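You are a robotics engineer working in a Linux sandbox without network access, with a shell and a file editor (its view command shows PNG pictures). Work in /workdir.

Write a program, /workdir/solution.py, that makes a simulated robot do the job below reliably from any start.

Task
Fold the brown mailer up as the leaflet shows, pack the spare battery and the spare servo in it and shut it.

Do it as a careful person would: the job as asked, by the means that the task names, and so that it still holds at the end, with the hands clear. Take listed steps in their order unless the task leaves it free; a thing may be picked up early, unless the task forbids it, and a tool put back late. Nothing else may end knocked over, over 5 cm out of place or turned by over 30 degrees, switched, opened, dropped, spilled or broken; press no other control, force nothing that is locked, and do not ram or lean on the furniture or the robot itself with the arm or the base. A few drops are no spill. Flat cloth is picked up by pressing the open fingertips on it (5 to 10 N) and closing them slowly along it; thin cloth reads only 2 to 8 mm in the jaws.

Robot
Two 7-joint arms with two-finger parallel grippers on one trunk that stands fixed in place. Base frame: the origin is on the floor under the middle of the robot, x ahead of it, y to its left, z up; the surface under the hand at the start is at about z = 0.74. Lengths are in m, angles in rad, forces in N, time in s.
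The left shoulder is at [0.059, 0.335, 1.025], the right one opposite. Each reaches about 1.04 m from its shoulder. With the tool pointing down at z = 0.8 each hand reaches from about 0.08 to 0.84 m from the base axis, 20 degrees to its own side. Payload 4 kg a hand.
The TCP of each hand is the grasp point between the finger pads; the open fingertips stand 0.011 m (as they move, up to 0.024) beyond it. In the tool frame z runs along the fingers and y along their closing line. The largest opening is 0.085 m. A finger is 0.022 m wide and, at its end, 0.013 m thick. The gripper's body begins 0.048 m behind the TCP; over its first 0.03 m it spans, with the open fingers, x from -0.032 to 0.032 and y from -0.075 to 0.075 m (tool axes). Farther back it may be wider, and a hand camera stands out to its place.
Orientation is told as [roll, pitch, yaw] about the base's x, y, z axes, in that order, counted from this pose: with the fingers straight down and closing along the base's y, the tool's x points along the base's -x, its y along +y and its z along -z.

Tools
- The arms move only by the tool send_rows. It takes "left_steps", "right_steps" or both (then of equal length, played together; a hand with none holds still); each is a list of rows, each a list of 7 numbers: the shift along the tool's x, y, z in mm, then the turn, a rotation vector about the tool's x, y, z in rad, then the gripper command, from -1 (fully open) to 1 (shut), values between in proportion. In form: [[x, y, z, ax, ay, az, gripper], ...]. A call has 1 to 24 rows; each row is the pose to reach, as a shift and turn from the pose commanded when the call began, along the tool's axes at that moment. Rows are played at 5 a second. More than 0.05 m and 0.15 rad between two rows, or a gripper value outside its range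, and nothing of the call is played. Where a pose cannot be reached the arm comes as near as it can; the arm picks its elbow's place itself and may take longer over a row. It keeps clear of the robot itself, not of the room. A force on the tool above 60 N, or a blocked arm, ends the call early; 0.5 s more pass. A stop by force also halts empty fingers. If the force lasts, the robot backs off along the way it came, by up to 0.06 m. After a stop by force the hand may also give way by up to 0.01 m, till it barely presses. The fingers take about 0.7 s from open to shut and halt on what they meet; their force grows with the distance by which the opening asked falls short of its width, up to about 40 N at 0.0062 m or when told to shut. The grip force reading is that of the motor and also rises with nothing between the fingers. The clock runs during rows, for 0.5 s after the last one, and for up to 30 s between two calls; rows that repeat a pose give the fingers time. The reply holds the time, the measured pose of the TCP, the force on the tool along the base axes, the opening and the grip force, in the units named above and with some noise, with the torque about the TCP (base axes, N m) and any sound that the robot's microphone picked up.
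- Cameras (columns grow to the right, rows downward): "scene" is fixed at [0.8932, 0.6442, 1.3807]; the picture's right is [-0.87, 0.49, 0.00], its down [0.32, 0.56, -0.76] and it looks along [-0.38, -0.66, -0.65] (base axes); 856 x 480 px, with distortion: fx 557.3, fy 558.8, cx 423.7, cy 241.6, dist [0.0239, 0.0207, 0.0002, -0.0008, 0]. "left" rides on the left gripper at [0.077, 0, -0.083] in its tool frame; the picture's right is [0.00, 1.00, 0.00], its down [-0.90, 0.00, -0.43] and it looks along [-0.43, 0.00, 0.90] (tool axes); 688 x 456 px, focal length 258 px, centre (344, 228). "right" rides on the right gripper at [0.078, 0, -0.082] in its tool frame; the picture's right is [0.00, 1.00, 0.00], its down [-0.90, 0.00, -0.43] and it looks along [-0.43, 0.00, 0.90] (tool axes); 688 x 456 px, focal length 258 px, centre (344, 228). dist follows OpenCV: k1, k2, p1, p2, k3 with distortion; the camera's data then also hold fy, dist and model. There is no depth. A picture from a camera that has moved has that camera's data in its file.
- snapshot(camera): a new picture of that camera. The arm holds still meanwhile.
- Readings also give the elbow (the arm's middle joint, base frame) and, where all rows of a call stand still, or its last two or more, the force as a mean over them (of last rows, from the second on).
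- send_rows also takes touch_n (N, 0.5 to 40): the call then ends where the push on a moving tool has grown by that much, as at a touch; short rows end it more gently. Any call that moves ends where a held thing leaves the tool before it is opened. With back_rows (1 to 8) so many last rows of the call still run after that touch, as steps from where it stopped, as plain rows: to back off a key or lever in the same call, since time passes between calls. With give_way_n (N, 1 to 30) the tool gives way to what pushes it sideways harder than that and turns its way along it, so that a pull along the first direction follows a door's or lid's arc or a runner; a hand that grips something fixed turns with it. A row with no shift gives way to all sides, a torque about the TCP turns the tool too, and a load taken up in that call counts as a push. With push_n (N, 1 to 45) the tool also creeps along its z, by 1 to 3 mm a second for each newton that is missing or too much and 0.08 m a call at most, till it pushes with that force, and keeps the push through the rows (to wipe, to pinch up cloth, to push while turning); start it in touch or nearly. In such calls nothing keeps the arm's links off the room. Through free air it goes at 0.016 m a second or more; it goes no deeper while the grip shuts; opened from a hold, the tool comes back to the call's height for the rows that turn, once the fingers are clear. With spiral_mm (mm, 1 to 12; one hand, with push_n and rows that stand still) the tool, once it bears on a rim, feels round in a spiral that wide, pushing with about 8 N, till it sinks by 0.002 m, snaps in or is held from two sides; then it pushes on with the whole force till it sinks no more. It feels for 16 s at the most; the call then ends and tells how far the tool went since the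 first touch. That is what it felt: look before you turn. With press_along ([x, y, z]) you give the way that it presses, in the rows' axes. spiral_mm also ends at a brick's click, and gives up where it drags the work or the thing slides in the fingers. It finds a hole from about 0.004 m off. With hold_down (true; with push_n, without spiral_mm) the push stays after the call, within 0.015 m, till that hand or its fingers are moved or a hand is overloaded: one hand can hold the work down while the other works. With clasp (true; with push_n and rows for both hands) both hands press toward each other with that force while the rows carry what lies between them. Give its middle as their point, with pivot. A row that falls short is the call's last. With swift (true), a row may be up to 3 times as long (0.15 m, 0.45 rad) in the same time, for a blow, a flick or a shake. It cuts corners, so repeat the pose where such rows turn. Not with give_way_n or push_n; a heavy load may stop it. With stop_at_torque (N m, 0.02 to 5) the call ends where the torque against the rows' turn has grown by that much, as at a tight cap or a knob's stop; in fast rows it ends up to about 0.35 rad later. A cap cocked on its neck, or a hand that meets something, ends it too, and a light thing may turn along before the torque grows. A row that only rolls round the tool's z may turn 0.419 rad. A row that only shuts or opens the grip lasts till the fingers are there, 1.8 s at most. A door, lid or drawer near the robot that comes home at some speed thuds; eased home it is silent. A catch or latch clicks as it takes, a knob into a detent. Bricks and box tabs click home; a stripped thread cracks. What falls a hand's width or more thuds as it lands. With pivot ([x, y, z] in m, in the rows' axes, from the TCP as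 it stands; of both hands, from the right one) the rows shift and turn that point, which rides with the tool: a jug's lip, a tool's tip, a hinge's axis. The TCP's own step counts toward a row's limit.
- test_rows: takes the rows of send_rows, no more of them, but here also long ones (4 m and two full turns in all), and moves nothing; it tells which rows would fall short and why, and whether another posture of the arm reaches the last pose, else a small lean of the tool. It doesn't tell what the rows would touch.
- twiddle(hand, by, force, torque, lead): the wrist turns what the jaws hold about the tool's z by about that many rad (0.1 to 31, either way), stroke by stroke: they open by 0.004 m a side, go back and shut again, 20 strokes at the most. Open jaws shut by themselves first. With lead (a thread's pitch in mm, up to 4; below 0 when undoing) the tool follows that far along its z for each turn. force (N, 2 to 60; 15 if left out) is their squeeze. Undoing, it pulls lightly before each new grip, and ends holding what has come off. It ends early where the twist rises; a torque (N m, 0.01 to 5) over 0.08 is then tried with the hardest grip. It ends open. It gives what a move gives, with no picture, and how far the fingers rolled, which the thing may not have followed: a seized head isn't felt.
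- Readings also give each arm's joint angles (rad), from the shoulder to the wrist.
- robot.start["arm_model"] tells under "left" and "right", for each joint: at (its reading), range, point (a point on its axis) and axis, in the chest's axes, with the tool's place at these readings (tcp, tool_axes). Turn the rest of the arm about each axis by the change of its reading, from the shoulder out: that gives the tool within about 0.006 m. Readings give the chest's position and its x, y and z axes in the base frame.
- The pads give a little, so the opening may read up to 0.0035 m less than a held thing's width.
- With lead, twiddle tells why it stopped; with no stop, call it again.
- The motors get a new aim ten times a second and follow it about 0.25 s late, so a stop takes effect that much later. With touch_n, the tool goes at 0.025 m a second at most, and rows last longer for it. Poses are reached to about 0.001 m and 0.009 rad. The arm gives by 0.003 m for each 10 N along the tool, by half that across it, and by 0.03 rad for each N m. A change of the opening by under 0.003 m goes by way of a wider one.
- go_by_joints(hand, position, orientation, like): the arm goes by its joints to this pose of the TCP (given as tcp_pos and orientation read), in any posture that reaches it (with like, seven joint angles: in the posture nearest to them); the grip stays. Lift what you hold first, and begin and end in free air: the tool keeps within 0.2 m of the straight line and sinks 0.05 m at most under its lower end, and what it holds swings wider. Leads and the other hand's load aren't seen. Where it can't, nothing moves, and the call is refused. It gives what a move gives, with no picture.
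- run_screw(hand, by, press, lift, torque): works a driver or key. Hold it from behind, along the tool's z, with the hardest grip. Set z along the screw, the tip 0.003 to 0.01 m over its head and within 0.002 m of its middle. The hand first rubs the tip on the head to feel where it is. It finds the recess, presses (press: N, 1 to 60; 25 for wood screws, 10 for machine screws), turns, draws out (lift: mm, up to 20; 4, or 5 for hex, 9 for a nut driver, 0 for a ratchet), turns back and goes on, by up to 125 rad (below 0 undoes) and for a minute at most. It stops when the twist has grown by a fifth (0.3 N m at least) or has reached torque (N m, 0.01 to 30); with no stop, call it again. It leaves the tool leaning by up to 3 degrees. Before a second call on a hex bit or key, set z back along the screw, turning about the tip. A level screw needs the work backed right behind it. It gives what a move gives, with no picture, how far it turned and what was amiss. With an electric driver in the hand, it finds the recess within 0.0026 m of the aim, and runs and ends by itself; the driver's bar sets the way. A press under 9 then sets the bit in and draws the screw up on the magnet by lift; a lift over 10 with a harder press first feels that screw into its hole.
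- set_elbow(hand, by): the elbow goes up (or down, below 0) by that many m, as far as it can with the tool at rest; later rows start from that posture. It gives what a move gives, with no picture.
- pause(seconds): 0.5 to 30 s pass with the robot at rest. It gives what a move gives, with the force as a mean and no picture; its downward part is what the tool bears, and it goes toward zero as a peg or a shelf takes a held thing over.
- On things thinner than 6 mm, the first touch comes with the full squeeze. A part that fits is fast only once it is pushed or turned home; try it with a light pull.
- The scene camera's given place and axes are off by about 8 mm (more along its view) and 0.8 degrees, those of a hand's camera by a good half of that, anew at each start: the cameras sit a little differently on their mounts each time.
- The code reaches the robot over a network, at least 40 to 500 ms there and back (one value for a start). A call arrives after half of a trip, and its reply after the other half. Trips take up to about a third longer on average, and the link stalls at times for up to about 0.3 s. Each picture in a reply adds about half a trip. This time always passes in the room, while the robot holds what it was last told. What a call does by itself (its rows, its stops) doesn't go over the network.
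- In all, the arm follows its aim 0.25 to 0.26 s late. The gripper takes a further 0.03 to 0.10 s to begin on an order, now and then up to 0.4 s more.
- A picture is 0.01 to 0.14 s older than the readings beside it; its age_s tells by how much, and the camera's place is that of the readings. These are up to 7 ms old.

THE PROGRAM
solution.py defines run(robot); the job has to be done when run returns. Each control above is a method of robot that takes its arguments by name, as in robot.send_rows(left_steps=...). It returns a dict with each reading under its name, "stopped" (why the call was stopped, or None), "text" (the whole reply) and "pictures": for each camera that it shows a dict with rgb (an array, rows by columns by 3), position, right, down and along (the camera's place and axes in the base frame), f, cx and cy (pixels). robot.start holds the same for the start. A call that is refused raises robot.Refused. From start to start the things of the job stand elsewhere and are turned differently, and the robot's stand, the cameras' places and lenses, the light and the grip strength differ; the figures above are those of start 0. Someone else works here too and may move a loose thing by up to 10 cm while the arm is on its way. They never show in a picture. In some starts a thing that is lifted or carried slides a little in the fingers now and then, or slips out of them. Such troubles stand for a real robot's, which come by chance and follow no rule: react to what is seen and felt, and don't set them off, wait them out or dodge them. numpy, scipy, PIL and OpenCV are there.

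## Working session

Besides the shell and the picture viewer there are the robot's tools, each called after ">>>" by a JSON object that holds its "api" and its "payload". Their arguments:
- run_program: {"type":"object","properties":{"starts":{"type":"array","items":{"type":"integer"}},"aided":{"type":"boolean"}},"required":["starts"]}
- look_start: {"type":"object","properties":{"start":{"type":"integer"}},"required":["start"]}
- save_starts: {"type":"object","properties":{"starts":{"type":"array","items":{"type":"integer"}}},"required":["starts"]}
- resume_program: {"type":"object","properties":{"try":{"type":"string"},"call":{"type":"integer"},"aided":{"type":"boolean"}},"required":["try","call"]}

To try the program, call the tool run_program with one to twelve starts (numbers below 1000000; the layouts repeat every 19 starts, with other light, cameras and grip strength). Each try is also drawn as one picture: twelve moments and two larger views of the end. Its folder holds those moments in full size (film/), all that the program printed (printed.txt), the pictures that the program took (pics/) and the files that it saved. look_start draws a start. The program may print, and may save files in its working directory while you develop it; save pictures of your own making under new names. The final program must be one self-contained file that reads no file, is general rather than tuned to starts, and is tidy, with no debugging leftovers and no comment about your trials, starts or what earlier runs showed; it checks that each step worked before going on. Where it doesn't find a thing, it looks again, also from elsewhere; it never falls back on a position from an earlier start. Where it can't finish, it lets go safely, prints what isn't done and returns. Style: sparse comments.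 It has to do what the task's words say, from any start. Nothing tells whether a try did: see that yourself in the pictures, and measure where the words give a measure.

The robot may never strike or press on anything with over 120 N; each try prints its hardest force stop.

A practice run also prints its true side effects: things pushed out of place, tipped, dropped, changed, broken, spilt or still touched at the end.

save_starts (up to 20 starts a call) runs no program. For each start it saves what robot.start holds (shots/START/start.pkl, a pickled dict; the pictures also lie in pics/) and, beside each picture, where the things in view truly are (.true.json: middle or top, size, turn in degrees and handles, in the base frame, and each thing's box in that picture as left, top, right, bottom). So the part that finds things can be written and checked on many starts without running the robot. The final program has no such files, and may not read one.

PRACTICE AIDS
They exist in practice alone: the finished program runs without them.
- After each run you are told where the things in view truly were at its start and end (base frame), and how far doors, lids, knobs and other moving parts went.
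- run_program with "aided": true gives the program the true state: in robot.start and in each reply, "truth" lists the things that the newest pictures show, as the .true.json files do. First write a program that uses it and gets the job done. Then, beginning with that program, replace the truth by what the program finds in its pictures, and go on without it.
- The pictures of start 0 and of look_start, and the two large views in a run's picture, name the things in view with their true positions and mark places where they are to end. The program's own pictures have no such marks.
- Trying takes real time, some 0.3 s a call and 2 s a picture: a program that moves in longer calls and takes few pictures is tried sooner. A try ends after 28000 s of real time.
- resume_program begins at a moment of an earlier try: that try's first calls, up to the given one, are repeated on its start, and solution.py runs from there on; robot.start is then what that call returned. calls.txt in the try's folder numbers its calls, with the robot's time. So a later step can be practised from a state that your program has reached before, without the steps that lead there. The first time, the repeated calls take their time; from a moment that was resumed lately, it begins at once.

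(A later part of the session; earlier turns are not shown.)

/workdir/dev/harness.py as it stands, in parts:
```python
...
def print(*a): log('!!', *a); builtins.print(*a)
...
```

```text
truly, at the end (base frame, m): brown mailer middle [0.467, 0.018, 0.741], turned -88.0 degrees; brown mailer left wall top middle [0.465, 0.093, 0.794], turned to 94.0 degrees (shut 90.0, open 0.0); brown mailer right wall top middle [0.469, -0.057, 0.794], turned to 93.6 degrees (shut 90.0, open 0.0); brown mailer left outer wall middle [0.465, 0.097, 0.768], turned to 89.5 degrees (shut 90.0, open 0.0); brown mailer left lid wing middle [0.466, 0.084, 0.774], turned to 94.3 degrees (shut 90.0, open 0.0); brown mailer right outer wall middle [0.469, -0.06, 0.768], turned to 89.5 degrees (shut 90.0, open 0.0); brown mailer left inner wall middle [0.465, 0.089, 0.768], turned to 85.2 degrees (shut 90.0, open 0.0); brown mailer right lid wing middle [0.47, -0.047, 0.774], turned to 95.2 degrees (shut 90.0, open 0.0); brown mailer right inner wall middle [0.469, -0.053, 0.768], turned to 85.6 degrees (shut 90.0, open 0.0); brown mailer lid middle [0.467, 0.018, 0.793], turned to 91.2 degrees (shut 90.0, open 0.0); brown mailer front wall middle [0.42, 0.017, 0.768], turned to 89.4 degrees (shut 90.0, open 0.0); brown mailer back wall middle [0.513, 0.019, 0.768], turned to 91.0 degrees (shut 90.0, open 0.0); plug-in relay middle [0.398, 0.518, 0.755], turned -97.0 degrees; push-on knob middle [0.328, 0.517, 0.748], turned -94.0 degrees; red plug middle [0.634, -0.403, 0.746], turned 0.0 degrees; mailer leaflet middle [0.785, 0.139, 0.873], turned -79.0 degrees
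truly, parts that move: brown mailer right inner wall turns from 90 (shut) to 0 (open) degrees: -0 at the start, -0 to 110 on the way, 85.6 at the end; brown mailer back wall turns from 90 (shut) to 0 (open) degrees: -0 at the start, -0 to 132.5 on the way, 91 at the end; brown mailer left back ear turns from 90 (shut) to 0 (open) degrees: 0 at the start, -0.8 to 158.5 on the way, 89.4 at the end; brown mailer right wall top turns from 90 (shut) to 0 (open) degrees: -0 at the start, -0.4 to 97.9 on the way, 93.6 at the end; brown mailer right front ear turns from 90 (shut) to 0 (open) degrees: -0 at the start, -24 to 163.8 on the way, 89.4 at the end; brown mailer lid turns from 90 (shut) to 0 (open) degrees: -0 at the start, -4.2 to 91.5 on the way, 91.2 at the end; brown mailer left lid wing turns from 90 (shut) to 0 (open) degrees: 0 at the start, 0 to 162.4 on the way, 94.3 at the end; brown mailer right outer wall turns from 90 (shut) to 0 (open) degrees: -0 at the start, -2.8 to 90.5 on the way, 89.5 at the end
The mailer is folded, packed and shut.

start 416: the program ran to its end; ended at 996 s after 444 calls; force stops 0; side effects: none; picture: runs/081_start416/film.png
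truly, at the start (base frame, m): brown mailer middle [0.458, 0.196, 0.741], turned -124.0 degrees; spare battery middle [0.358, -0.143, 0.748], turned -23.0 degrees; brown mailer inside top [0.461, 0.194, 0.743], turned -124.0 degrees; spare servo middle [0.318, -0.059, 0.749], turned -160.0 degrees; brown mailer left inner wall middle [0.548, 0.333, 0.741], turned to -0.0 degrees (shut 90.0, open 0.0); brown mailer left wall top middle [0.532, 0.309, 0.741], turned to -0.0 degrees (shut 90.0, open 0.0); brown mailer left front ear middle [0.451, 0.315, 0.741], turned to -0.0 degrees (shut 90.0, open 0.0); brown mailer left outer wall middle [0.516, 0.284, 0.741], turned to -0.0 degrees (shut 90.0, open 0.0); brown mailer left back ear middle [0.57, 0.236, 0.741], turned to 0.0 degrees (shut 90.0, open 0.0); brown mailer right lid wing middle [0.53, 0.045, 0.741], turned to 0.0 degrees (shut 90.0, open 0.0); brown mailer front wall middle [0.397, 0.237, 0.741], turned to 0.0 degrees (shut 90.0, open 0.0); red plug middle [0.634, -0.303, 0.746], turned 0.0 degrees; brown mailer right back ear middle [0.464, 0.078, 0.741], turned to 0.0 degrees (shut 90.0, open 0.0); brown mailer back wall middle [0.518, 0.156, 0.741], turned to -0.0 degrees (shut 90.0, open 0.0); brown mailer left lid wing middle [0.625, 0.188, 0.741], turned to 0.0 degrees (shut 90.0, open 0.0); brown mailer tuck flap middle [0.634, 0.079, 0.741], turned to -0.0 degrees (shut 90.0, open 0.0)
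truly, at the end (base frame, m): brown mailer middle [0.461, 0.02, 0.741], turned -87.0 degrees; brown mailer left wall top middle [0.458, 0.095, 0.794], turned to 94.0 degrees (shut 90.0, open 0.0); brown mailer right wall top middle [0.465, -0.056, 0.794], turned to 93.9 degrees (shut 90.0, open 0.0); brown mailer left outer wall middle [0.457, 0.098, 0.768], turned to 89.5 degrees (shut 90.0, open 0.0); brown mailer right outer wall middle [0.465, -0.059, 0.768], turned to 89.5 degrees (shut 90.0, open 0.0); brown mailer left lid wing middle [0.459, 0.084, 0.774], turned to 96.7 degrees (shut 90.0, open 0.0); brown mailer left inner wall middle [0.458, 0.091, 0.768], turned to 85.2 degrees (shut 90.0, open 0.0); brown mailer right lid wing middle [0.465, -0.046, 0.774], turned to 94.8 degrees (shut 90.0, open 0.0); brown mailer right inner wall middle [0.465, -0.052, 0.768], turned to 85.3 degrees (shut 90.0, open 0.0); brown mailer lid middle [0.461, 0.02, 0.793], turned to 90.8 degrees (shut 90.0, open 0.0); brown mailer front wall middle [0.414, 0.017, 0.768], turned to 89.0 degrees (shut 90.0, open 0.0); brown mailer back wall middle [0.507, 0.022, 0.768], turned to 91.4 degrees (shut 90.0, open 0.0); red plug middle [0.634, -0.303, 0.746], turned 0.0 degrees; yellow plug middle [0.693, -0.301, 0.746], turned 0.0 degrees; mailer leaflet middle [0.795, 0.164, 0.873], turned -85.0 degrees; blue plug middle [0.753, -0.301, 0.746], turned 0.0 degrees
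truly, parts that move: brown mailer left inner wall turns from 90 (shut) to 0 (open) degrees: -0 at the start, -0 to 111.2 on the way, 85.2 at the end; brown mailer left wall top turns from 90 (shut) to 0 (open) degrees: -0 at the start, -0 to 94.8 on the way, 94 at the end; brown mailer left front ear turns from 90 (shut) to 0 (open) degrees: -0 at the start, -23 to 166.1 on the way, 89.6 at the end; brown mailer left outer wall turns from 90 (shut) to 0 (open) degrees: -0 at the start, -0 to 90.8 on the way, 89.5 at the end; brown mailer left back ear turns from 90 (shut) to 0 (open) degrees: 0 at the start, 0 to 162 on the way, 89.7 at the end; brown mailer right lid wing turns from 90 (shut) to 0 (open) degrees: 0 at the start, 0 to 160.7 on the way, 94.8 at the end; brown mailer front wall turns from 90 (shut) to 0 (open) degrees: 0 at the start, 0 to 144.4 on the way, 89 at the end; brown mailer right back ear turns from 90 (shut) to 0 (open) degrees: 0 at the start, 0 to 158.4 on the way, 89.4 at the end
packing the servo: the servo was not gripped
The mailer is folded, packed and shut.

start 417: the program ran to its end; ended at 852 s after 402 calls; force stops 0; side effects: none; picture: runs/081_start417/film.png
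truly, at the start (base frame, m): brown mailer middle [0.322, -0.01, 0.741], turned -124.0 degrees; spare battery middle [0.336, -0.24, 0.748], turned -69.0 degrees; brown mailer inside top [0.325, -0.012, 0.743], turned -124.0 degrees; spare servo middle [0.341, -0.321, 0.749], turned -61.0 degrees; brown mailer back wall middle [0.383, -0.051, 0.741], turned to -0.0 degrees (shut 90.0, open 0.0); brown mailer left back ear middle [0.434, 0.029, 0.741], turned to 0.0 degrees (shut 90.0, open 0.0); brown mailer left outer wall middle [0.38, 0.077, 0.741], turned to -0.0 degrees (shut 90.0, open 0.0); brown mailer left wall top middle [0.397, 0.102, 0.741], turned to -0.0 degrees (shut 90.0, open 0.0); brown mailer lid middle [0.442, -0.091, 0.741], turned to -0.0 degrees (shut 90.0, open 0.0); brown mailer left lid wing middle [0.49, -0.019, 0.741], turned to 0.0 degrees (shut 90.0, open 0.0); brown mailer front wall middle [0.262, 0.03, 0.741], turned to 0.0 degrees (shut 90.0, open 0.0); red plug middle [0.584, -0.453, 0.746], turned 0.0 degrees; brown mailer left front ear middle [0.315, 0.108, 0.741], turned to -0.0 degrees (shut 90.0, open 0.0); brown mailer left inner wall middle [0.413, 0.126, 0.741], turned to -0.0 degrees (shut 90.0, open 0.0); brown mailer right back ear middle [0.329, -0.129, 0.741], turned to 0.0 degrees (shut 90.0, open 0.0); brown mailer right outer wall middle [0.264, -0.097, 0.741], turned to -0.0 degrees (shut 90.0, open 0.0)
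truly, at the end (base frame, m): brown mailer left wall top middle [0.467, 0.092, 0.794], turned to 93.8 degrees (shut 90.0, open 0.0); brown mailer right wall top middle [0.462, -0.058, 0.794], turned to 93.8 degrees (shut 90.0, open 0.0); brown mailer left outer wall middle [0.467, 0.095, 0.768], turned to 89.5 degrees (shut 90.0, open 0.0); brown mailer right outer wall middle [0.462, -0.062, 0.768], turned to 89.5 degrees (shut 90.0, open 0.0); brown mailer left lid wing middle [0.468, 0.083, 0.774], turned to 92.6 degrees (shut 90.0, open 0.0); brown mailer right lid wing middle [0.463, -0.048, 0.774], turned to 97.1 degrees (shut 90.0, open 0.0); brown mailer left inner wall middle [0.467, 0.088, 0.768], turned to 85.4 degrees (shut 90.0, open 0.0); brown mailer right inner wall middle [0.462, -0.055, 0.768], turned to 85.5 degrees (shut 90.0, open 0.0); brown mailer lid middle [0.465, 0.017, 0.793], turned to 90.6 degrees (shut 90.0, open 0.0); brown mailer front wall middle [0.418, 0.018, 0.768], turned to 89.1 degrees (shut 90.0, open 0.0); brown mailer back wall middle [0.51, 0.015, 0.768], turned to 91.3 degrees (shut 90.0, open 0.0); plug-in relay middle [0.348, 0.467, 0.755], turned -97.0 degrees; mailer leaflet middle [0.708, 0.107, 0.873], turned -89.0 degrees; push-on knob middle [0.278, 0.467, 0.748], turned -94.0 degrees; red plug middle [0.584, -0.453, 0.746], turned 0.0 degrees; yellow plug middle [0.643, -0.451, 0.746], turned 0.0 degrees
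truly, parts that move: brown mailer back wall turns from 90 (shut) to 0 (open) degrees: -0 at the start, -0 to 134.5 on the way, 91.3 at the end; brown mailer left back ear turns from 90 (shut) to 0 (open) degrees: 0 at the start, -0.4 to 159.1 on the way, 89.4 at the end; brown mailer left outer wall turns from 90 (shut) to 0 (open) degrees: -0 at the start, -0.2 to 90.7 on the way, 89.5 at the end; brown mailer left wall top turns from 90 (shut) to 0 (open) degrees: -0 at the start, -0 to 94 on the way, 93.8 at the end; brown mailer lid turns from 90 (shut) to 0 (open) degrees: -0 at the start, -1.9 to 91.5 on the way, 90.6 at the end; brown mailer left lid wing turns from 90 (shut) to 0 (open) degrees: 0 at the start, 0 to 162 on the way, 92.6 at the end; brown mailer front wall turns from 90 (shut) to 0 (open) degrees: 0 at the start, 0 to 143.1 on the way, 89.1 at the end; brown mailer left front ear turns from 90 (shut) to 0 (open) degrees: -0 at the start, -19.4 to 166.8 on the way, 89.5 at the end
The mailer is folded, packed and shut.

start 418: the program ran to its end; ended at 922 s after 427 calls; force stops 0; side effects: none; picture: runs/081_start418/film.png
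truly, at the start (base frame, m): brown mailer middle [0.591, 0.149, 0.741], turned -142.0 degrees; spare battery middle [0.586, -0.105, 0.748], turned 123.0 degrees; brown mailer inside top [0.593, 0.146, 0.743], turned -142.0 degrees; spare servo middle [0.492, -0.068, 0.749], turned 160.0 degrees; brown mailer front wall middle [0.547, 0.207, 0.741], turned to 0.0 degrees (shut 90.0, open 0.0); brown mailer right front ear middle [0.472, 0.148, 0.741], turned to -0.0 degrees (shut 90.0, open 0.0); brown mailer left front ear middle [0.623, 0.264, 0.741], turned to -0.0 degrees (shut 90.0, open 0.0); brown mailer right outer wall middle [0.508, 0.085, 0.741], turned to -0.0 degrees (shut 90.0, open 0.0); brown mailer right wall top middle [0.484, 0.067, 0.741], turned to -0.0 degrees (shut 90.0, open 0.0); brown mailer right inner wall middle [0.461, 0.05, 0.741], turned to -0.0 degrees (shut 90.0, open 0.0); brown mailer left outer wall middle [0.674, 0.214, 0.741], turned to -0.0 degrees (shut 90.0, open 0.0); brown mailer right back ear middle [0.559, 0.035, 0.741], turned to 0.0 degrees (shut 90.0, open 0.0); brown mailer left wall top middle [0.698, 0.232, 0.741], turned to -0.0 degrees (shut 90.0, open 0.0); brown mailer right lid wing middle [0.611, -0.017, 0.741], turned to 0.0 degrees (shut 90.0, open 0.0); brown mailer back wall middle [0.636, 0.091, 0.741], turned to -0.0 degrees (shut 90.0, open 0.0); brown mailer left inner wall middle [0.721, 0.249, 0.741], turned to -0.0 degrees (shut 90.0, open 0.0)
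truly, at the end (base frame, m): brown mailer middle [0.468, 0.021, 0.741], turned -88.0 degrees; brown mailer right wall top middle [0.471, -0.054, 0.794], turned to 93.6 degrees (shut 90.0, open 0.0); brown mailer left wall top middle [0.465, 0.096, 0.794], turned to 92.8 degrees (shut 90.0, open 0.0); brown mailer right outer wall middle [0.471, -0.057, 0.768], turned to 89.5 degrees (shut 90.0, open 0.0); brown mailer left outer wall middle [0.465, 0.099, 0.768], turned to 89.5 degrees (shut 90.0, open 0.0); brown mailer right lid wing middle [0.471, -0.044, 0.774], turned to 95.8 degrees (shut 90.0, open 0.0); brown mailer left lid wing middle [0.466, 0.086, 0.774], turned to 95.7 degrees (shut 90.0, open 0.0); brown mailer right inner wall middle [0.471, -0.05, 0.768], turned to 85.6 degrees (shut 90.0, open 0.0); brown mailer left inner wall middle [0.465, 0.092, 0.768], turned to 86.4 degrees (shut 90.0, open 0.0); brown mailer lid middle [0.468, 0.021, 0.793], turned to 90.7 degrees (shut 90.0, open 0.0); brown mailer front wall middle [0.421, 0.019, 0.768], turned to 89.1 degrees (shut 90.0, open 0.0); brown mailer tuck flap middle [0.424, 0.019, 0.768], turned to 88.8 degrees (shut 90.0, open 0.0); brown mailer back wall middle [0.514, 0.023, 0.768], turned to 91.4 degrees (shut 90.0, open 0.0); red plug middle [0.446, -0.38, 0.746], turned -45.0 degrees; yellow plug middle [0.489, -0.42, 0.746], turned -45.0 degrees; blue plug middle [0.531, -0.463, 0.746], turned -45.0 degrees
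truly, parts that move: brown mailer front wall turns from 90 (shut) to 0 (open) degrees: 0 at the start, 0 to 142.1 on the way, 89.1 at the end; brown mailer right front ear turns from 90 (shut) to 0 (open) degrees: -0 at the start, -16.6 to 163 on the way, 89.4 at the end; brown mailer left front ear turns from 90 (shut) to 0 (open) degrees: -0 at the start, -16.6 to 170.1 on the way, 89.6 at the end; brown mailer right outer wall turns from 90 (shut) to 0 (open) degrees: -0 at the start, -0 to 90.5 on the way, 89.5 at the end; brown mailer right wall top turns from 90 (shut) to 0 (open) degrees: -0 at the start, -0 to 94.1 on the way, 93.6 at the end; brown mailer right inner wall turns from 90 (shut) to 0 (open) degrees: -0 at the start, -0 to 110.5 on the way, 85.6 at the end; brown mailer left outer wall turns from 90 (shut) to 0 (open) degrees: -0 at the start, -0.8 to 90.8 on the way, 89.5 at the end; brown mailer right back ear turns from 90 (shut) to 0 (open) degrees: 0 at the start, 0 to 156.1 on the way, 89.4 at the end
The mailer is folded, packed and shut.

start 419: the program ran to its end; ended at 1025 s after 421 calls; force stops 0; side effects: none; picture: runs/081_start419/film.png
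truly, at the start (base frame, m): brown mailer middle [0.347, 0.021, 0.741], turned -122.0 degrees; spare battery middle [0.392, -0.21, 0.748], turned -49.0 degrees; brown mailer inside top [0.35, 0.019, 0.743], turned -122.0 degrees; spare servo middle [0.307, -0.291, 0.749], turned -175.0 degrees; brown mailer left back ear middle [0.458, 0.064, 0.741], turned to 0.0 degrees (shut 90.0, open 0.0); brown mailer left lid wing middle [0.515, 0.017, 0.741], turned to 0.0 degrees (shut 90.0, open 0.0); brown mailer left inner wall middle [0.434, 0.16, 0.741], turned to -0.0 degrees (shut 90.0, open 0.0); brown mailer left wall top middle [0.419, 0.136, 0.741], turned to -0.0 degrees (shut 90.0, open 0.0); brown mailer left outer wall middle [0.403, 0.11, 0.741], turned to -0.0 degrees (shut 90.0, open 0.0); mailer leaflet middle [0.739, -0.023, 0.873], turned -87.0 degrees; red plug middle [0.584, -0.453, 0.746], turned 0.0 degrees; brown mailer back wall middle [0.409, -0.018, 0.741], turned to -0.0 degrees (shut 90.0, open 0.0); brown mailer lid middle [0.469, -0.056, 0.741], turned to -0.0 degrees (shut 90.0, open 0.0); yellow plug middle [0.643, -0.451, 0.746], turned 0.0 degrees; brown mailer left front ear middle [0.337, 0.14, 0.741], turned to -0.0 degrees (shut 90.0, open 0.0); brown mailer tuck flap middle [0.526, -0.092, 0.741], turned to -0.0 degrees (shut 90.0, open 0.0)
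truly, at the end (base frame, m): brown mailer middle [0.462, 0.02, 0.741], turned -90.0 degrees; brown mailer left wall top middle [0.462, 0.095, 0.794], turned to 93.8 degrees (shut 90.0, open 0.0); brown mailer right wall top middle [0.461, -0.055, 0.794], turned to 93.9 degrees (shut 90.0, open 0.0); brown mailer left outer wall middle [0.462, 0.099, 0.768], turned to 89.5 degrees (shut 90.0, open 0.0); brown mailer right outer wall middle [0.461, -0.058, 0.768], turned to 89.5 degrees (shut 90.0, open 0.0); brown mailer left lid wing middle [0.463, 0.085, 0.774], turned to 96.9 degrees (shut 90.0, open 0.0); brown mailer left inner wall middle [0.462, 0.092, 0.768], turned to 85.4 degrees (shut 90.0, open 0.0); brown mailer right lid wing middle [0.462, -0.045, 0.774], turned to 95.1 degrees (shut 90.0, open 0.0); brown mailer right inner wall middle [0.461, -0.051, 0.768], turned to 85.3 degrees (shut 90.0, open 0.0); brown mailer lid middle [0.462, 0.02, 0.793], turned to 90.9 degrees (shut 90.0, open 0.0); brown mailer front wall middle [0.415, 0.02, 0.768], turned to 89.0 degrees (shut 90.0, open 0.0); brown mailer back wall middle [0.507, 0.02, 0.768], turned to 91.4 degrees (shut 90.0, open 0.0); plug-in relay middle [0.348, 0.468, 0.755], turned -97.0 degrees; push-on knob middle [0.278, 0.467, 0.748], turned -94.0 degrees; plug-in relay middle [0.348, 0.533, 0.755], turned -93.0 degrees; mailer leaflet middle [0.739, -0.023, 0.873], turned -87.0 degrees
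truly, parts that move: brown mailer left back ear turns from 90 (shut) to 0 (open) degrees: 0 at the start, 0 to 158.9 on the way, 89.4 at the end; brown mailer left lid wing turns from 90 (shut) to 0 (open) degrees: 0 at the start, 0 to 164 on the way, 96.9 at the end; brown mailer left inner wall turns from 90 (shut) to 0 (open) degrees: -0 at the start, -0 to 110.1 on the way, 85.4 at the end; brown mailer left wall top turns from 90 (shut) to 0 (open) degrees: -0 at the start, -0 to 94.4 on the way, 93.8 at the end; brown mailer left outer wall turns from 90 (shut) to 0 (open) degrees: -0 at the start, -0.2 to 90.7 on the way, 89.5 at the end; brown mailer back wall turns from 90 (shut) to 0 (open) degrees: -0 at the start, -0 to 134 on the way, 91.4 at the end; brown mailer lid turns from 90 (shut) to 0 (open) degrees: -0 at the start, -1.7 to 91.5 on the way, 90.9 at the end; brown mailer left front ear turns from 90 (shut) to 0 (open) degrees: -0 at the start, -25.6 to 163.4 on the way, 89.4 at the end
packing the battery: the battery slipped out
The mailer is folded, packed and shut.
```

```bash
cd /workdir && cat tmp/cs.py && python tmp/cs.py '081_*' && python -c "
from PIL import Image; print(Image.open('tmp/a.png').size)"
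```

```text
"""cs.py GLOB: for each run the last picture that shows both items, and the last picture"""
import sys,glob,cv2,numpy as np,os,json
def hue(rgb,c):
    t=np.log(rgb.astype('f4')+10); return (t[...,c]-np.delete(t,c,-1).max(-1))>.2
tiles=[]
for d in sorted(glob.glob('/workdir/runs/'+sys.argv[1])):
    ps=sorted(glob.glob(d+'/pics/*.png'),key=lambda p:int(os.path.basename(p).split('_')[0]))
    def crop(p,w=150):
        im=cv2.imread(p); j=json.load(open(p[:-3]+'json'))
        R=np.array([j[k] for k in('right','down','along')]); q=R@(np.array([.462,.018,.765])-np.array(j['position']))
        u,v=j['cx']+j['f']*q[0]/q[2],j['cy']+j['f']*q[1]/q[2]
        w=int(.11*j['f']/q[2])
        if w<10 or w>400: return None,None
        c=cv2.getRectSubPix(im,(2*w,2*w),(float(u),float(v)))
        return cv2.resize(c,(240,240),interpolation=cv2.INTER_CUBIC),q
    best=None
    for p in ps[-32:-8]:
        c,q=crop(p)
        if c is None: continue
        m=c[50:190,50:190,::-1]
        s=min(hue(m,1).sum(),hue(m,2).sum())
        if best is None or s>.6*best[0]: best=(max(s,best[0] if best else 0),c,p)
    a=best[1]; b=crop(ps[-1])[0]
    g=lambda c:np.clip(255*(c/255.)**.7,0,255).astype('u1')
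    t=np.hstack([g(a),g(b)]); cv2.putText(t,d.split('_start')[1]+' '+os.path.basename(best[2])[:-4],(4,16),0,.55,(0,255,255),1,cv2.LINE_AA)
    tiles.append(t)
while len(tiles)%3: tiles.append(np.zeros_like(tiles[0]))
cv2.imwrite('/workdir/tmp/a.png',np.vstack([np.hstack(tiles[i:i+3]) for i in range(0,len(tiles),3)]))
(1440, 960)
```

View /workdir/tmp/a.png

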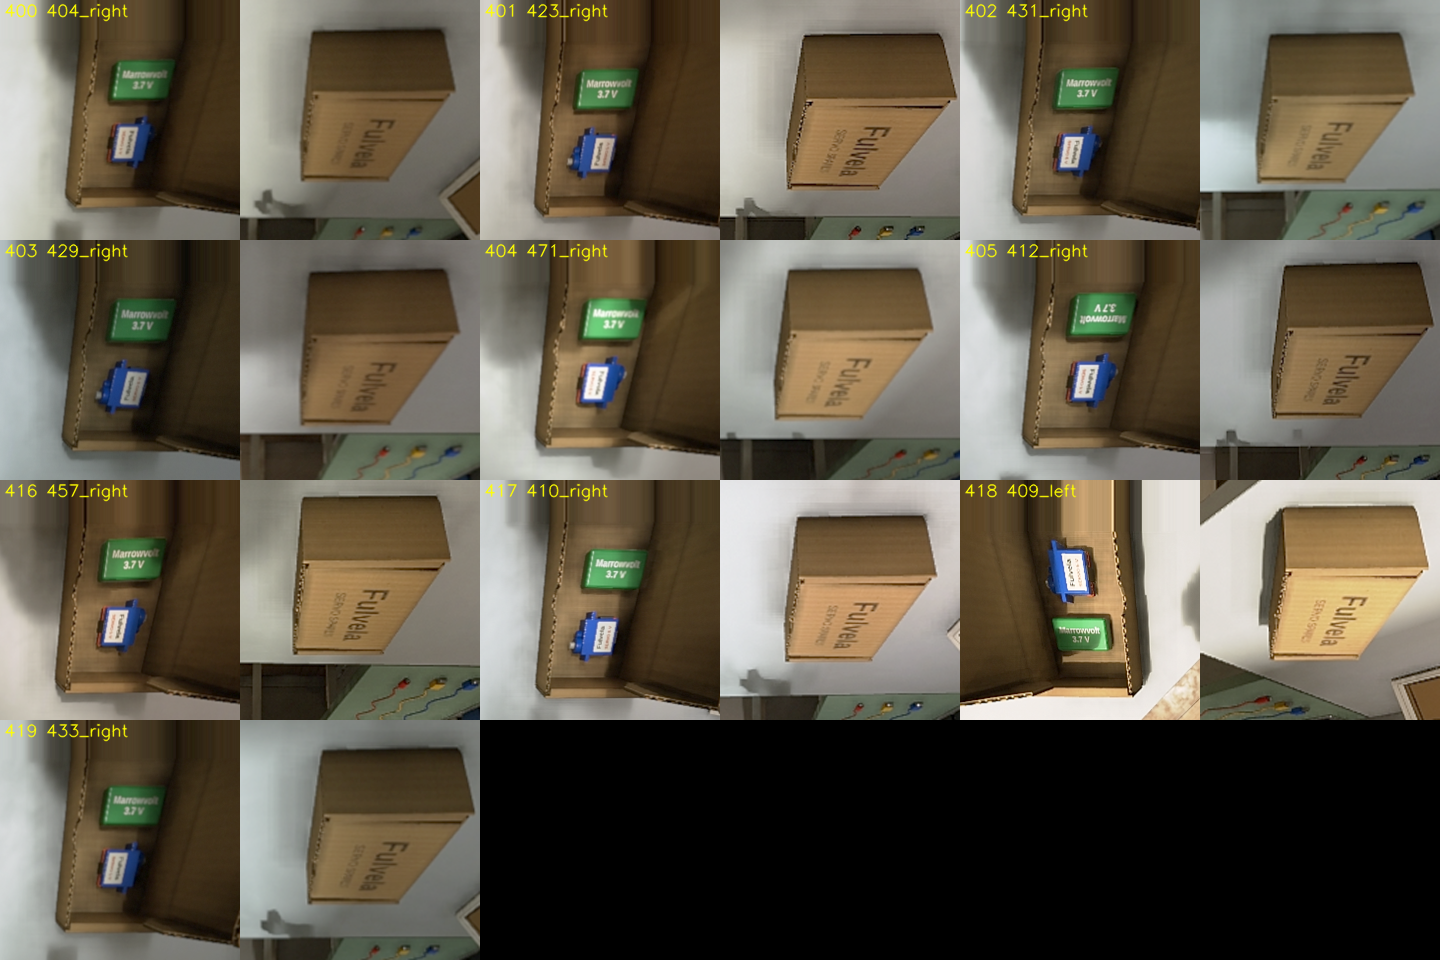

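```bash
cd /workdir && cat tmp/tr.py | head -40; python tmp/tr.py 081_start416 2>&1 | tail -40; grep -n "snapshot" runs/081_start416/calls.txt | tail -40 | cut -c1-120
```

```text
"""tr.py RUN: where each item is seen in each picture (colour blob on the table plane)"""
import sys,glob,cv2,numpy as np,os,json
def hue(rgb,c):
    t=np.log(rgb.astype('f4')+10); return (t[...,c]-np.delete(t,c,-1).max(-1))>.25
d='/workdir/runs/'+sys.argv[1]
ps=sorted(glob.glob(d+'/pics/*.png'),key=lambda p:int(os.path.basename(p).split('_')[0]))
xs,ys=np.arange(150,800,2.),np.arange(-420,200,2.)
G=np.stack(np.meshgrid(xs,ys,[755.],indexing='ij'),-1)[:,:,0]/1000
last={}
for p in ps:
    if 'scene' in p: continue
    im=cv2.imread(p)[...,::-1]; j=json.load(open(p[:-3]+'json'))
    R=np.array([j[k] for k in('right','down','along')]); q=(G-np.array(j['position']))@R.T
    z=np.maximum(q[...,2],.01); u,v=(j['cx']+j['f']*q[...,0]/z).astype('f4'),(j['cy']+j['f']*q[...,1]/z).astype('f4')
    top=cv2.remap(np.ascontiguousarray(im),u,v,cv2.INTER_LINEAR)
    out=''
    for name,c in (('bat',1),('servo',2)):
        m=cv2.morphologyEx((hue(top,c)&(q[...,2]>.02)).astype('u1'),cv2.MORPH_CLOSE,np.ones((7,7)))
        n,l,st,ce=cv2.connectedComponentsWithStats(m)
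        for k in range(1,n):
            if 200<st[k,4]<750 and max(st[k,2:4])<42:
                x,y=xs[0]+2*ce[k,1],ys[0]+2*ce[k,0]
                if np.hypot(x-j['position'][0]*1e3,y-j['position'][1]*1e3)<260: out+=f' {name} ({x:.0f},{y:.0f})'
    if out: print(os.path.basename(p),np.round(np.array(j['position'])*1e3),out)
029_right.png [ 574.  -50. 1114.]  bat (360,-140) servo (324,-59)
033_right.png [ 359. -114.  962.]  bat (356,-143)
049_right.png [ 575.  -50. 1112.]  bat (561,-181) servo (324,-59)
053_right.png [312. -28. 962.]  servo (317,-62)
069_right.png [ 574.  -49. 1113.]  bat (561,-181)
081_right.png [428. -38. 938.]  bat (557,-183) servo (614,-106)
118_left.png [540.  52. 966.]  bat (548,-184) servo (604,-115)
123_left.png [539.  52. 966.]  bat (548,-185) servo (603,-113)
130_left.png [545.  40. 911.]  servo (603,-112)
135_left.png [525.  49. 927.]  bat (548,-187) servo (603,-113)
157_right.png [ 508. -132. 1113.]  bat (561,-181)
160_right.png [ 508. -133. 1113.]  bat (561,-181)
163_right.png [ 400. -144. 1172.]  bat (556,-182)
167_right.png [ 376. -113.  892.]  bat (559,-183)
172_right.png [ 490. -108.  936.]  bat (558,-183) servo (615,-106)
177_right.png [ 298. -207.  974.]  bat (557,-193)
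182_right.png [ 298. -167.  944.]  bat (545,-188)
189_right.png [ 350. -162.  926.]  bat (558,-188)
192_right.png [ 295. -168.  942.]  bat (544,-188)
201_right.png [ 517. -177.  962.]  bat (558,-185) servo (614,-108)
282_right.png [455. -53. 944.]  bat (561,-187)
286_right.png [384. -55. 847.]  bat (559,-188)
306_right.png [ 302. -211.  976.]  bat (557,-191)
311_right.png [ 299. -170.  943.]  bat (547,-190)
313_right.png [ 299. -170.  943.]  bat (547,-189)
317_right.png [ 438. -111.  928.]  bat (558,-183) servo (615,-106)
323_right.png [ 436. -105.  926.]  bat (558,-183) servo (616,-106)
331_right.png [ 370. -136.  944.]  bat (558,-188)
339_right.png [370. -76. 946.]  bat (558,-187)
345_right.png [368. -61. 935.]  bat (559,-187)
354_right.png [ 576. -129. 1114.]  bat (565,-184)
359_right.png [ 526. -190. 1050.]  bat (559,-187)
375_right.png [ 443.   -2. 1023.]  bat (468,47)
380_left.png [ 576.  171. 1112.]  bat (463,57)
392_left.png [ 576.  173. 1112.]  bat (464,57)
395_left.png [ 576.  172. 1113.]  bat (463,57)
406_left.png [ 506.  270. 1132.]  bat (474,56)
413_right.png [ 445.   -2. 1022.]  bat (468,48)
430_left.png [ 349.   38. 1034.]  bat (479,39)
457_right.png [ 351.   -6. 1035.]  bat (470,50) servo (477,-4)
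320:320 701.8 s snapshot
327:327 721.4 s snapshot
331:331 728.6 s snapshot
332:332 728.8 s snapshot
334:334 733.7 s snapshot
343:343 753.2 s snapshot
344:344 753.5 s snapshot
346:346 755.0 s snapshot
347:347 755.3 s snapshot
349:349 759.6 s snapshot
357:357 772.8 s snapshot
364:364 791.2 s snapshot
367:367 798.8 s snapshot
368:368 799.1 s snapshot
371:371 805.4 s snapshot
372:372 805.6 s snapshot
379:379 834.3 s snapshot
380:380 834.6 s snapshot
384:384 846.0 s snapshot
385:385 846.3 s snapshot
388:388 851.9 s snapshot
389:389 852.3 s snapshot
394:394 869.2 s snapshot
395:395 869.5 s snapshot
397:397 872.6 s snapshot
398:398 872.9 s snapshot
405:405 900.3 s snapshot
406:406 900.6 s snapshot
408:408 903.5 s snapshot
409:409 903.8 s snapshot
421:421 949.4 s snapshot
422:422 949.7 s snapshot
425:425 959.1 s snapshot
426:426 959.3 s snapshot
429:429 963.1 s snapshot
430:430 963.4 s snapshot
434:434 972.3 s snapshot
435:435 972.6 s snapshot
443:443 996.0 s snapshot
444:444 996.3 s snapshot
```

>>> {"api": "run_program", "payload": {"starts": [577,578,579,580,581,582,583,584,585,586]}}

```text
start 577: the program ran to its end; ended at 934 s after 416 calls; force stops 0; side effects: none; picture: runs/082_start577/film.png
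truly, at the start (base frame, m): brown mailer middle [0.376, 0.136, 0.741], turned -69.0 degrees; spare battery middle [0.322, -0.161, 0.748], turned -138.0 degrees; brown mailer inside top [0.379, 0.137, 0.743], turned -69.0 degrees; spare servo middle [0.356, -0.077, 0.749], turned 158.0 degrees; brown mailer back wall middle [0.444, 0.161, 0.741], turned to -0.0 degrees (shut 90.0, open 0.0); brown mailer right inner wall middle [0.433, -0.018, 0.741], turned to -0.0 degrees (shut 90.0, open 0.0); brown mailer left back ear middle [0.409, 0.25, 0.741], turned to 0.0 degrees (shut 90.0, open 0.0); brown mailer lid middle [0.511, 0.187, 0.741], turned to -0.0 degrees (shut 90.0, open 0.0); brown mailer left outer wall middle [0.339, 0.234, 0.741], turned to -0.0 degrees (shut 90.0, open 0.0); brown mailer left lid wing middle [0.481, 0.267, 0.741], turned to 0.0 degrees (shut 90.0, open 0.0); brown mailer right wall top middle [0.423, 0.009, 0.741], turned to -0.0 degrees (shut 90.0, open 0.0); brown mailer left wall top middle [0.328, 0.262, 0.741], turned to -0.0 degrees (shut 90.0, open 0.0); red plug middle [0.634, -0.353, 0.746], turned 0.0 degrees; brown mailer right back ear middle [0.476, 0.072, 0.741], turned to 0.0 degrees (shut 90.0, open 0.0); brown mailer front wall middle [0.308, 0.11, 0.741], turned to 0.0 degrees (shut 90.0, open 0.0); brown mailer left inner wall middle [0.318, 0.289, 0.741], turned to -0.0 degrees (shut 90.0, open 0.0)
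truly, at the end (base frame, m): brown mailer middle [0.46, 0.018, 0.741], turned -90.0 degrees; brown mailer left wall top middle [0.46, 0.093, 0.794], turned to 94.0 degrees (shut 90.0, open 0.0); brown mailer right wall top middle [0.46, -0.058, 0.794], turned to 93.7 degrees (shut 90.0, open 0.0); brown mailer left outer wall middle [0.46, 0.096, 0.768], turned to 89.5 degrees (shut 90.0, open 0.0); brown mailer right outer wall middle [0.459, -0.061, 0.768], turned to 89.5 degrees (shut 90.0, open 0.0); brown mailer left lid wing middle [0.461, 0.083, 0.774], turned to 95.9 degrees (shut 90.0, open 0.0); brown mailer left inner wall middle [0.46, 0.089, 0.768], turned to 85.2 degrees (shut 90.0, open 0.0); brown mailer right lid wing middle [0.461, -0.048, 0.774], turned to 94.2 degrees (shut 90.0, open 0.0); brown mailer right inner wall middle [0.46, -0.054, 0.768], turned to 85.5 degrees (shut 90.0, open 0.0); brown mailer lid middle [0.46, 0.018, 0.793], turned to 91.0 degrees (shut 90.0, open 0.0); brown mailer front wall middle [0.413, 0.018, 0.768], turned to 89.0 degrees (shut 90.0, open 0.0); brown mailer tuck flap middle [0.416, 0.018, 0.768], turned to 88.6 degrees (shut 90.0, open 0.0); brown mailer back wall middle [0.506, 0.017, 0.768], turned to 91.4 degrees (shut 90.0, open 0.0); red plug middle [0.634, -0.353, 0.746], turned 0.0 degrees; mailer leaflet middle [0.749, 0.036, 0.873], turned -94.0 degrees; plug-in relay middle [0.398, 0.567, 0.755], turned -97.0 degrees
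truly, parts that move: brown mailer back wall turns from 90 (shut) to 0 (open) degrees: -0 at the start, -0 to 133.6 on the way, 91.4 at the end; brown mailer right inner wall turns from 90 (shut) to 0 (open) degrees: -0 at the start, -0 to 110 on the way, 85.5 at the end; brown mailer left back ear turns from 90 (shut) to 0 (open) degrees: 0 at the start, 0 to 159.5 on the way, 89.4 at the end; brown mailer lid turns from 90 (shut) to 0 (open) degrees: -0 at the start, -3.2 to 91.5 on the way, 91 at the end; brown mailer left outer wall turns from 90 (shut) to 0 (open) degrees: -0 at the start, -0.2 to 90.6 on the way, 89.5 at the end; brown mailer left lid wing turns from 90 (shut) to 0 (open) degrees: 0 at the start, 0 to 168.4 on the way, 95.9 at the end; brown mailer right wall top turns from 90 (shut) to 0 (open) degrees: -0 at the start, -0.4 to 96.9 on the way, 93.7 at the end; brown mailer left wall top turns from 90 (shut) to 0 (open) degrees: -0 at the start, -0 to 94.4 on the way, 94 at the end
The mailer is folded, packed and shut.

start 578: the program ran to its end; ended at 918 s after 419 calls; force stops 0; side effects: none; picture: runs/082_start578/film.png
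truly, at the start (base frame, m): brown mailer middle [0.363, 0.096, 0.741], turned -106.0 degrees; spare battery middle [0.561, -0.058, 0.748], turned 131.0 degrees; brown mailer inside top [0.367, 0.095, 0.743], turned -106.0 degrees; spare servo middle [0.434, -0.165, 0.749], turned -67.0 degrees; brown mailer left inner wall middle [0.408, 0.253, 0.741], turned to -0.0 degrees (shut 90.0, open 0.0); brown mailer left lid wing middle [0.526, 0.138, 0.741], turned to 0.0 degrees (shut 90.0, open 0.0); brown mailer right lid wing middle [0.478, -0.027, 0.741], turned to 0.0 degrees (shut 90.0, open 0.0); brown mailer left back ear middle [0.458, 0.167, 0.741], turned to 0.0 degrees (shut 90.0, open 0.0); brown mailer left wall top middle [0.4, 0.225, 0.741], turned to -0.0 degrees (shut 90.0, open 0.0); brown mailer left outer wall middle [0.392, 0.197, 0.741], turned to -0.0 degrees (shut 90.0, open 0.0); brown mailer right back ear middle [0.406, -0.015, 0.741], turned to 0.0 degrees (shut 90.0, open 0.0); red plug middle [0.634, -0.303, 0.746], turned 0.0 degrees; brown mailer tuck flap middle [0.567, 0.037, 0.741], turned to -0.0 degrees (shut 90.0, open 0.0); brown mailer lid middle [0.502, 0.056, 0.741], turned to -0.0 degrees (shut 90.0, open 0.0); mailer leaflet middle [0.764, 0.077, 0.873], turned -82.0 degrees; brown mailer right inner wall middle [0.318, -0.062, 0.741], turned to -0.0 degrees (shut 90.0, open 0.0)
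truly, at the end (base frame, m): brown mailer middle [0.459, 0.017, 0.741], turned -91.0 degrees; brown mailer right wall top middle [0.458, -0.058, 0.794], turned to 93.4 degrees (shut 90.0, open 0.0); brown mailer left wall top middle [0.46, 0.093, 0.794], turned to 94.0 degrees (shut 90.0, open 0.0); brown mailer right outer wall middle [0.458, -0.061, 0.768], turned to 89.5 degrees (shut 90.0, open 0.0); brown mailer left outer wall middle [0.46, 0.096, 0.768], turned to 89.5 degrees (shut 90.0, open 0.0); brown mailer right lid wing middle [0.459, -0.048, 0.774], turned to 95.2 degrees (shut 90.0, open 0.0); brown mailer right inner wall middle [0.458, -0.054, 0.768], turned to 85.8 degrees (shut 90.0, open 0.0); brown mailer left lid wing middle [0.461, 0.082, 0.774], turned to 95.7 degrees (shut 90.0, open 0.0); brown mailer left inner wall middle [0.46, 0.089, 0.768], turned to 85.2 degrees (shut 90.0, open 0.0); brown mailer lid middle [0.46, 0.017, 0.793], turned to 90.5 degrees (shut 90.0, open 0.0); brown mailer front wall middle [0.412, 0.018, 0.768], turned to 89.0 degrees (shut 90.0, open 0.0); brown mailer back wall middle [0.505, 0.017, 0.768], turned to 91.4 degrees (shut 90.0, open 0.0); red plug middle [0.634, -0.303, 0.746], turned 0.0 degrees; yellow plug middle [0.693, -0.301, 0.746], turned 0.0 degrees; mailer leaflet middle [0.764, 0.077, 0.873], turned -82.0 degrees; blue plug middle [0.753, -0.301, 0.746], turned 0.0 degrees
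truly, parts that move: brown mailer left inner wall turns from 90 (shut) to 0 (open) degrees: -0 at the start, -0 to 109.8 on the way, 85.2 at the end; brown mailer left lid wing turns from 90 (shut) to 0 (open) degrees: 0 at the start, 0 to 162.7 on the way, 95.7 at the end; brown mailer right lid wing turns from 90 (shut) to 0 (open) degrees: 0 at the start, 0 to 161.5 on the way, 95.2 at the end; brown mailer left back ear turns from 90 (shut) to 0 (open) degrees: 0 at the start, 0 to 158.1 on the way, 89.4 at the end; brown mailer left wall top turns from 90 (shut) to 0 (open) degrees: -0 at the start, -0 to 94.3 on the way, 94 at the end; brown mailer left outer wall turns from 90 (shut) to 0 (open) degrees: -0 at the start, -0 to 90.6 on the way, 89.5 at the end; brown mailer right back ear turns from 90 (shut) to 0 (open) degrees: 0 at the start, 0 to 156.2 on the way, 89.4 at the end; brown mailer tuck flap turns from 90 (shut) to 0 (open) degrees: -0 at the start, -34.1 to 127.1 on the way, 89.1 at the end
The mailer is folded, packed and shut.

start 579: the program ran to its end; ended at 1046 s after 440 calls; force stops 0; side effects: none; picture: runs/082_start579/film.png
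truly, at the start (base frame, m): brown mailer middle [0.612, 0.101, 0.741], turned 156.0 degrees; spare battery middle [0.411, -0.047, 0.748], turned 98.0 degrees; brown mailer inside top [0.61, 0.097, 0.743], turned 156.0 degrees; spare servo middle [0.389, -0.161, 0.749], turned 123.0 degrees; brown mailer tuck flap middle [0.525, -0.093, 0.741], turned to -0.0 degrees (shut 90.0, open 0.0); brown mailer lid middle [0.553, -0.031, 0.741], turned to -0.0 degrees (shut 90.0, open 0.0); brown mailer left lid wing middle [0.631, -0.067, 0.741], turned to 0.0 degrees (shut 90.0, open 0.0); brown mailer right lid wing middle [0.474, 0.004, 0.741], turned to 0.0 degrees (shut 90.0, open 0.0); brown mailer back wall middle [0.582, 0.034, 0.741], turned to -0.0 degrees (shut 90.0, open 0.0); brown mailer right inner wall middle [0.463, 0.168, 0.741], turned to -0.0 degrees (shut 90.0, open 0.0); brown mailer right front ear middle [0.555, 0.205, 0.741], turned to -0.0 degrees (shut 90.0, open 0.0); brown mailer right wall top middle [0.489, 0.156, 0.741], turned to -0.0 degrees (shut 90.0, open 0.0); brown mailer left back ear middle [0.669, -0.004, 0.741], turned to 0.0 degrees (shut 90.0, open 0.0); brown mailer right outer wall middle [0.516, 0.144, 0.741], turned to -0.0 degrees (shut 90.0, open 0.0); brown mailer right back ear middle [0.496, 0.074, 0.741], turned to 0.0 degrees (shut 90.0, open 0.0); mailer leaflet middle [0.818, -0.234, 0.873], turned -139.0 degrees
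truly, at the end (base frame, m): brown mailer middle [0.466, 0.02, 0.741], turned -89.0 degrees; brown mailer left wall top middle [0.464, 0.095, 0.794], turned to 94.0 degrees (shut 90.0, open 0.0); brown mailer right wall top middle [0.468, -0.055, 0.794], turned to 93.7 degrees (shut 90.0, open 0.0); brown mailer right front ear middle [0.441, -0.056, 0.767], turned to 89.4 degrees (shut 90.0, open 0.0); brown mailer left outer wall middle [0.464, 0.099, 0.768], turned to 89.5 degrees (shut 90.0, open 0.0); brown mailer left lid wing middle [0.466, 0.085, 0.774], turned to 95.5 degrees (shut 90.0, open 0.0); brown mailer left inner wall middle [0.464, 0.091, 0.768], turned to 85.2 degrees (shut 90.0, open 0.0); brown mailer right outer wall middle [0.468, -0.058, 0.768], turned to 89.5 degrees (shut 90.0, open 0.0); brown mailer right lid wing middle [0.469, -0.045, 0.774], turned to 95.8 degrees (shut 90.0, open 0.0); brown mailer right inner wall middle [0.468, -0.051, 0.768], turned to 85.5 degrees (shut 90.0, open 0.0); brown mailer lid middle [0.467, 0.02, 0.793], turned to 91.1 degrees (shut 90.0, open 0.0); brown mailer front wall middle [0.419, 0.019, 0.768], turned to 89.2 degrees (shut 90.0, open 0.0); brown mailer tuck flap middle [0.422, 0.019, 0.768], turned to 88.4 degrees (shut 90.0, open 0.0); brown mailer back wall middle [0.512, 0.021, 0.768], turned to 91.3 degrees (shut 90.0, open 0.0); red plug middle [0.446, -0.38, 0.746], turned -45.0 degrees; yellow plug middle [0.489, -0.42, 0.746], turned -45.0 degrees
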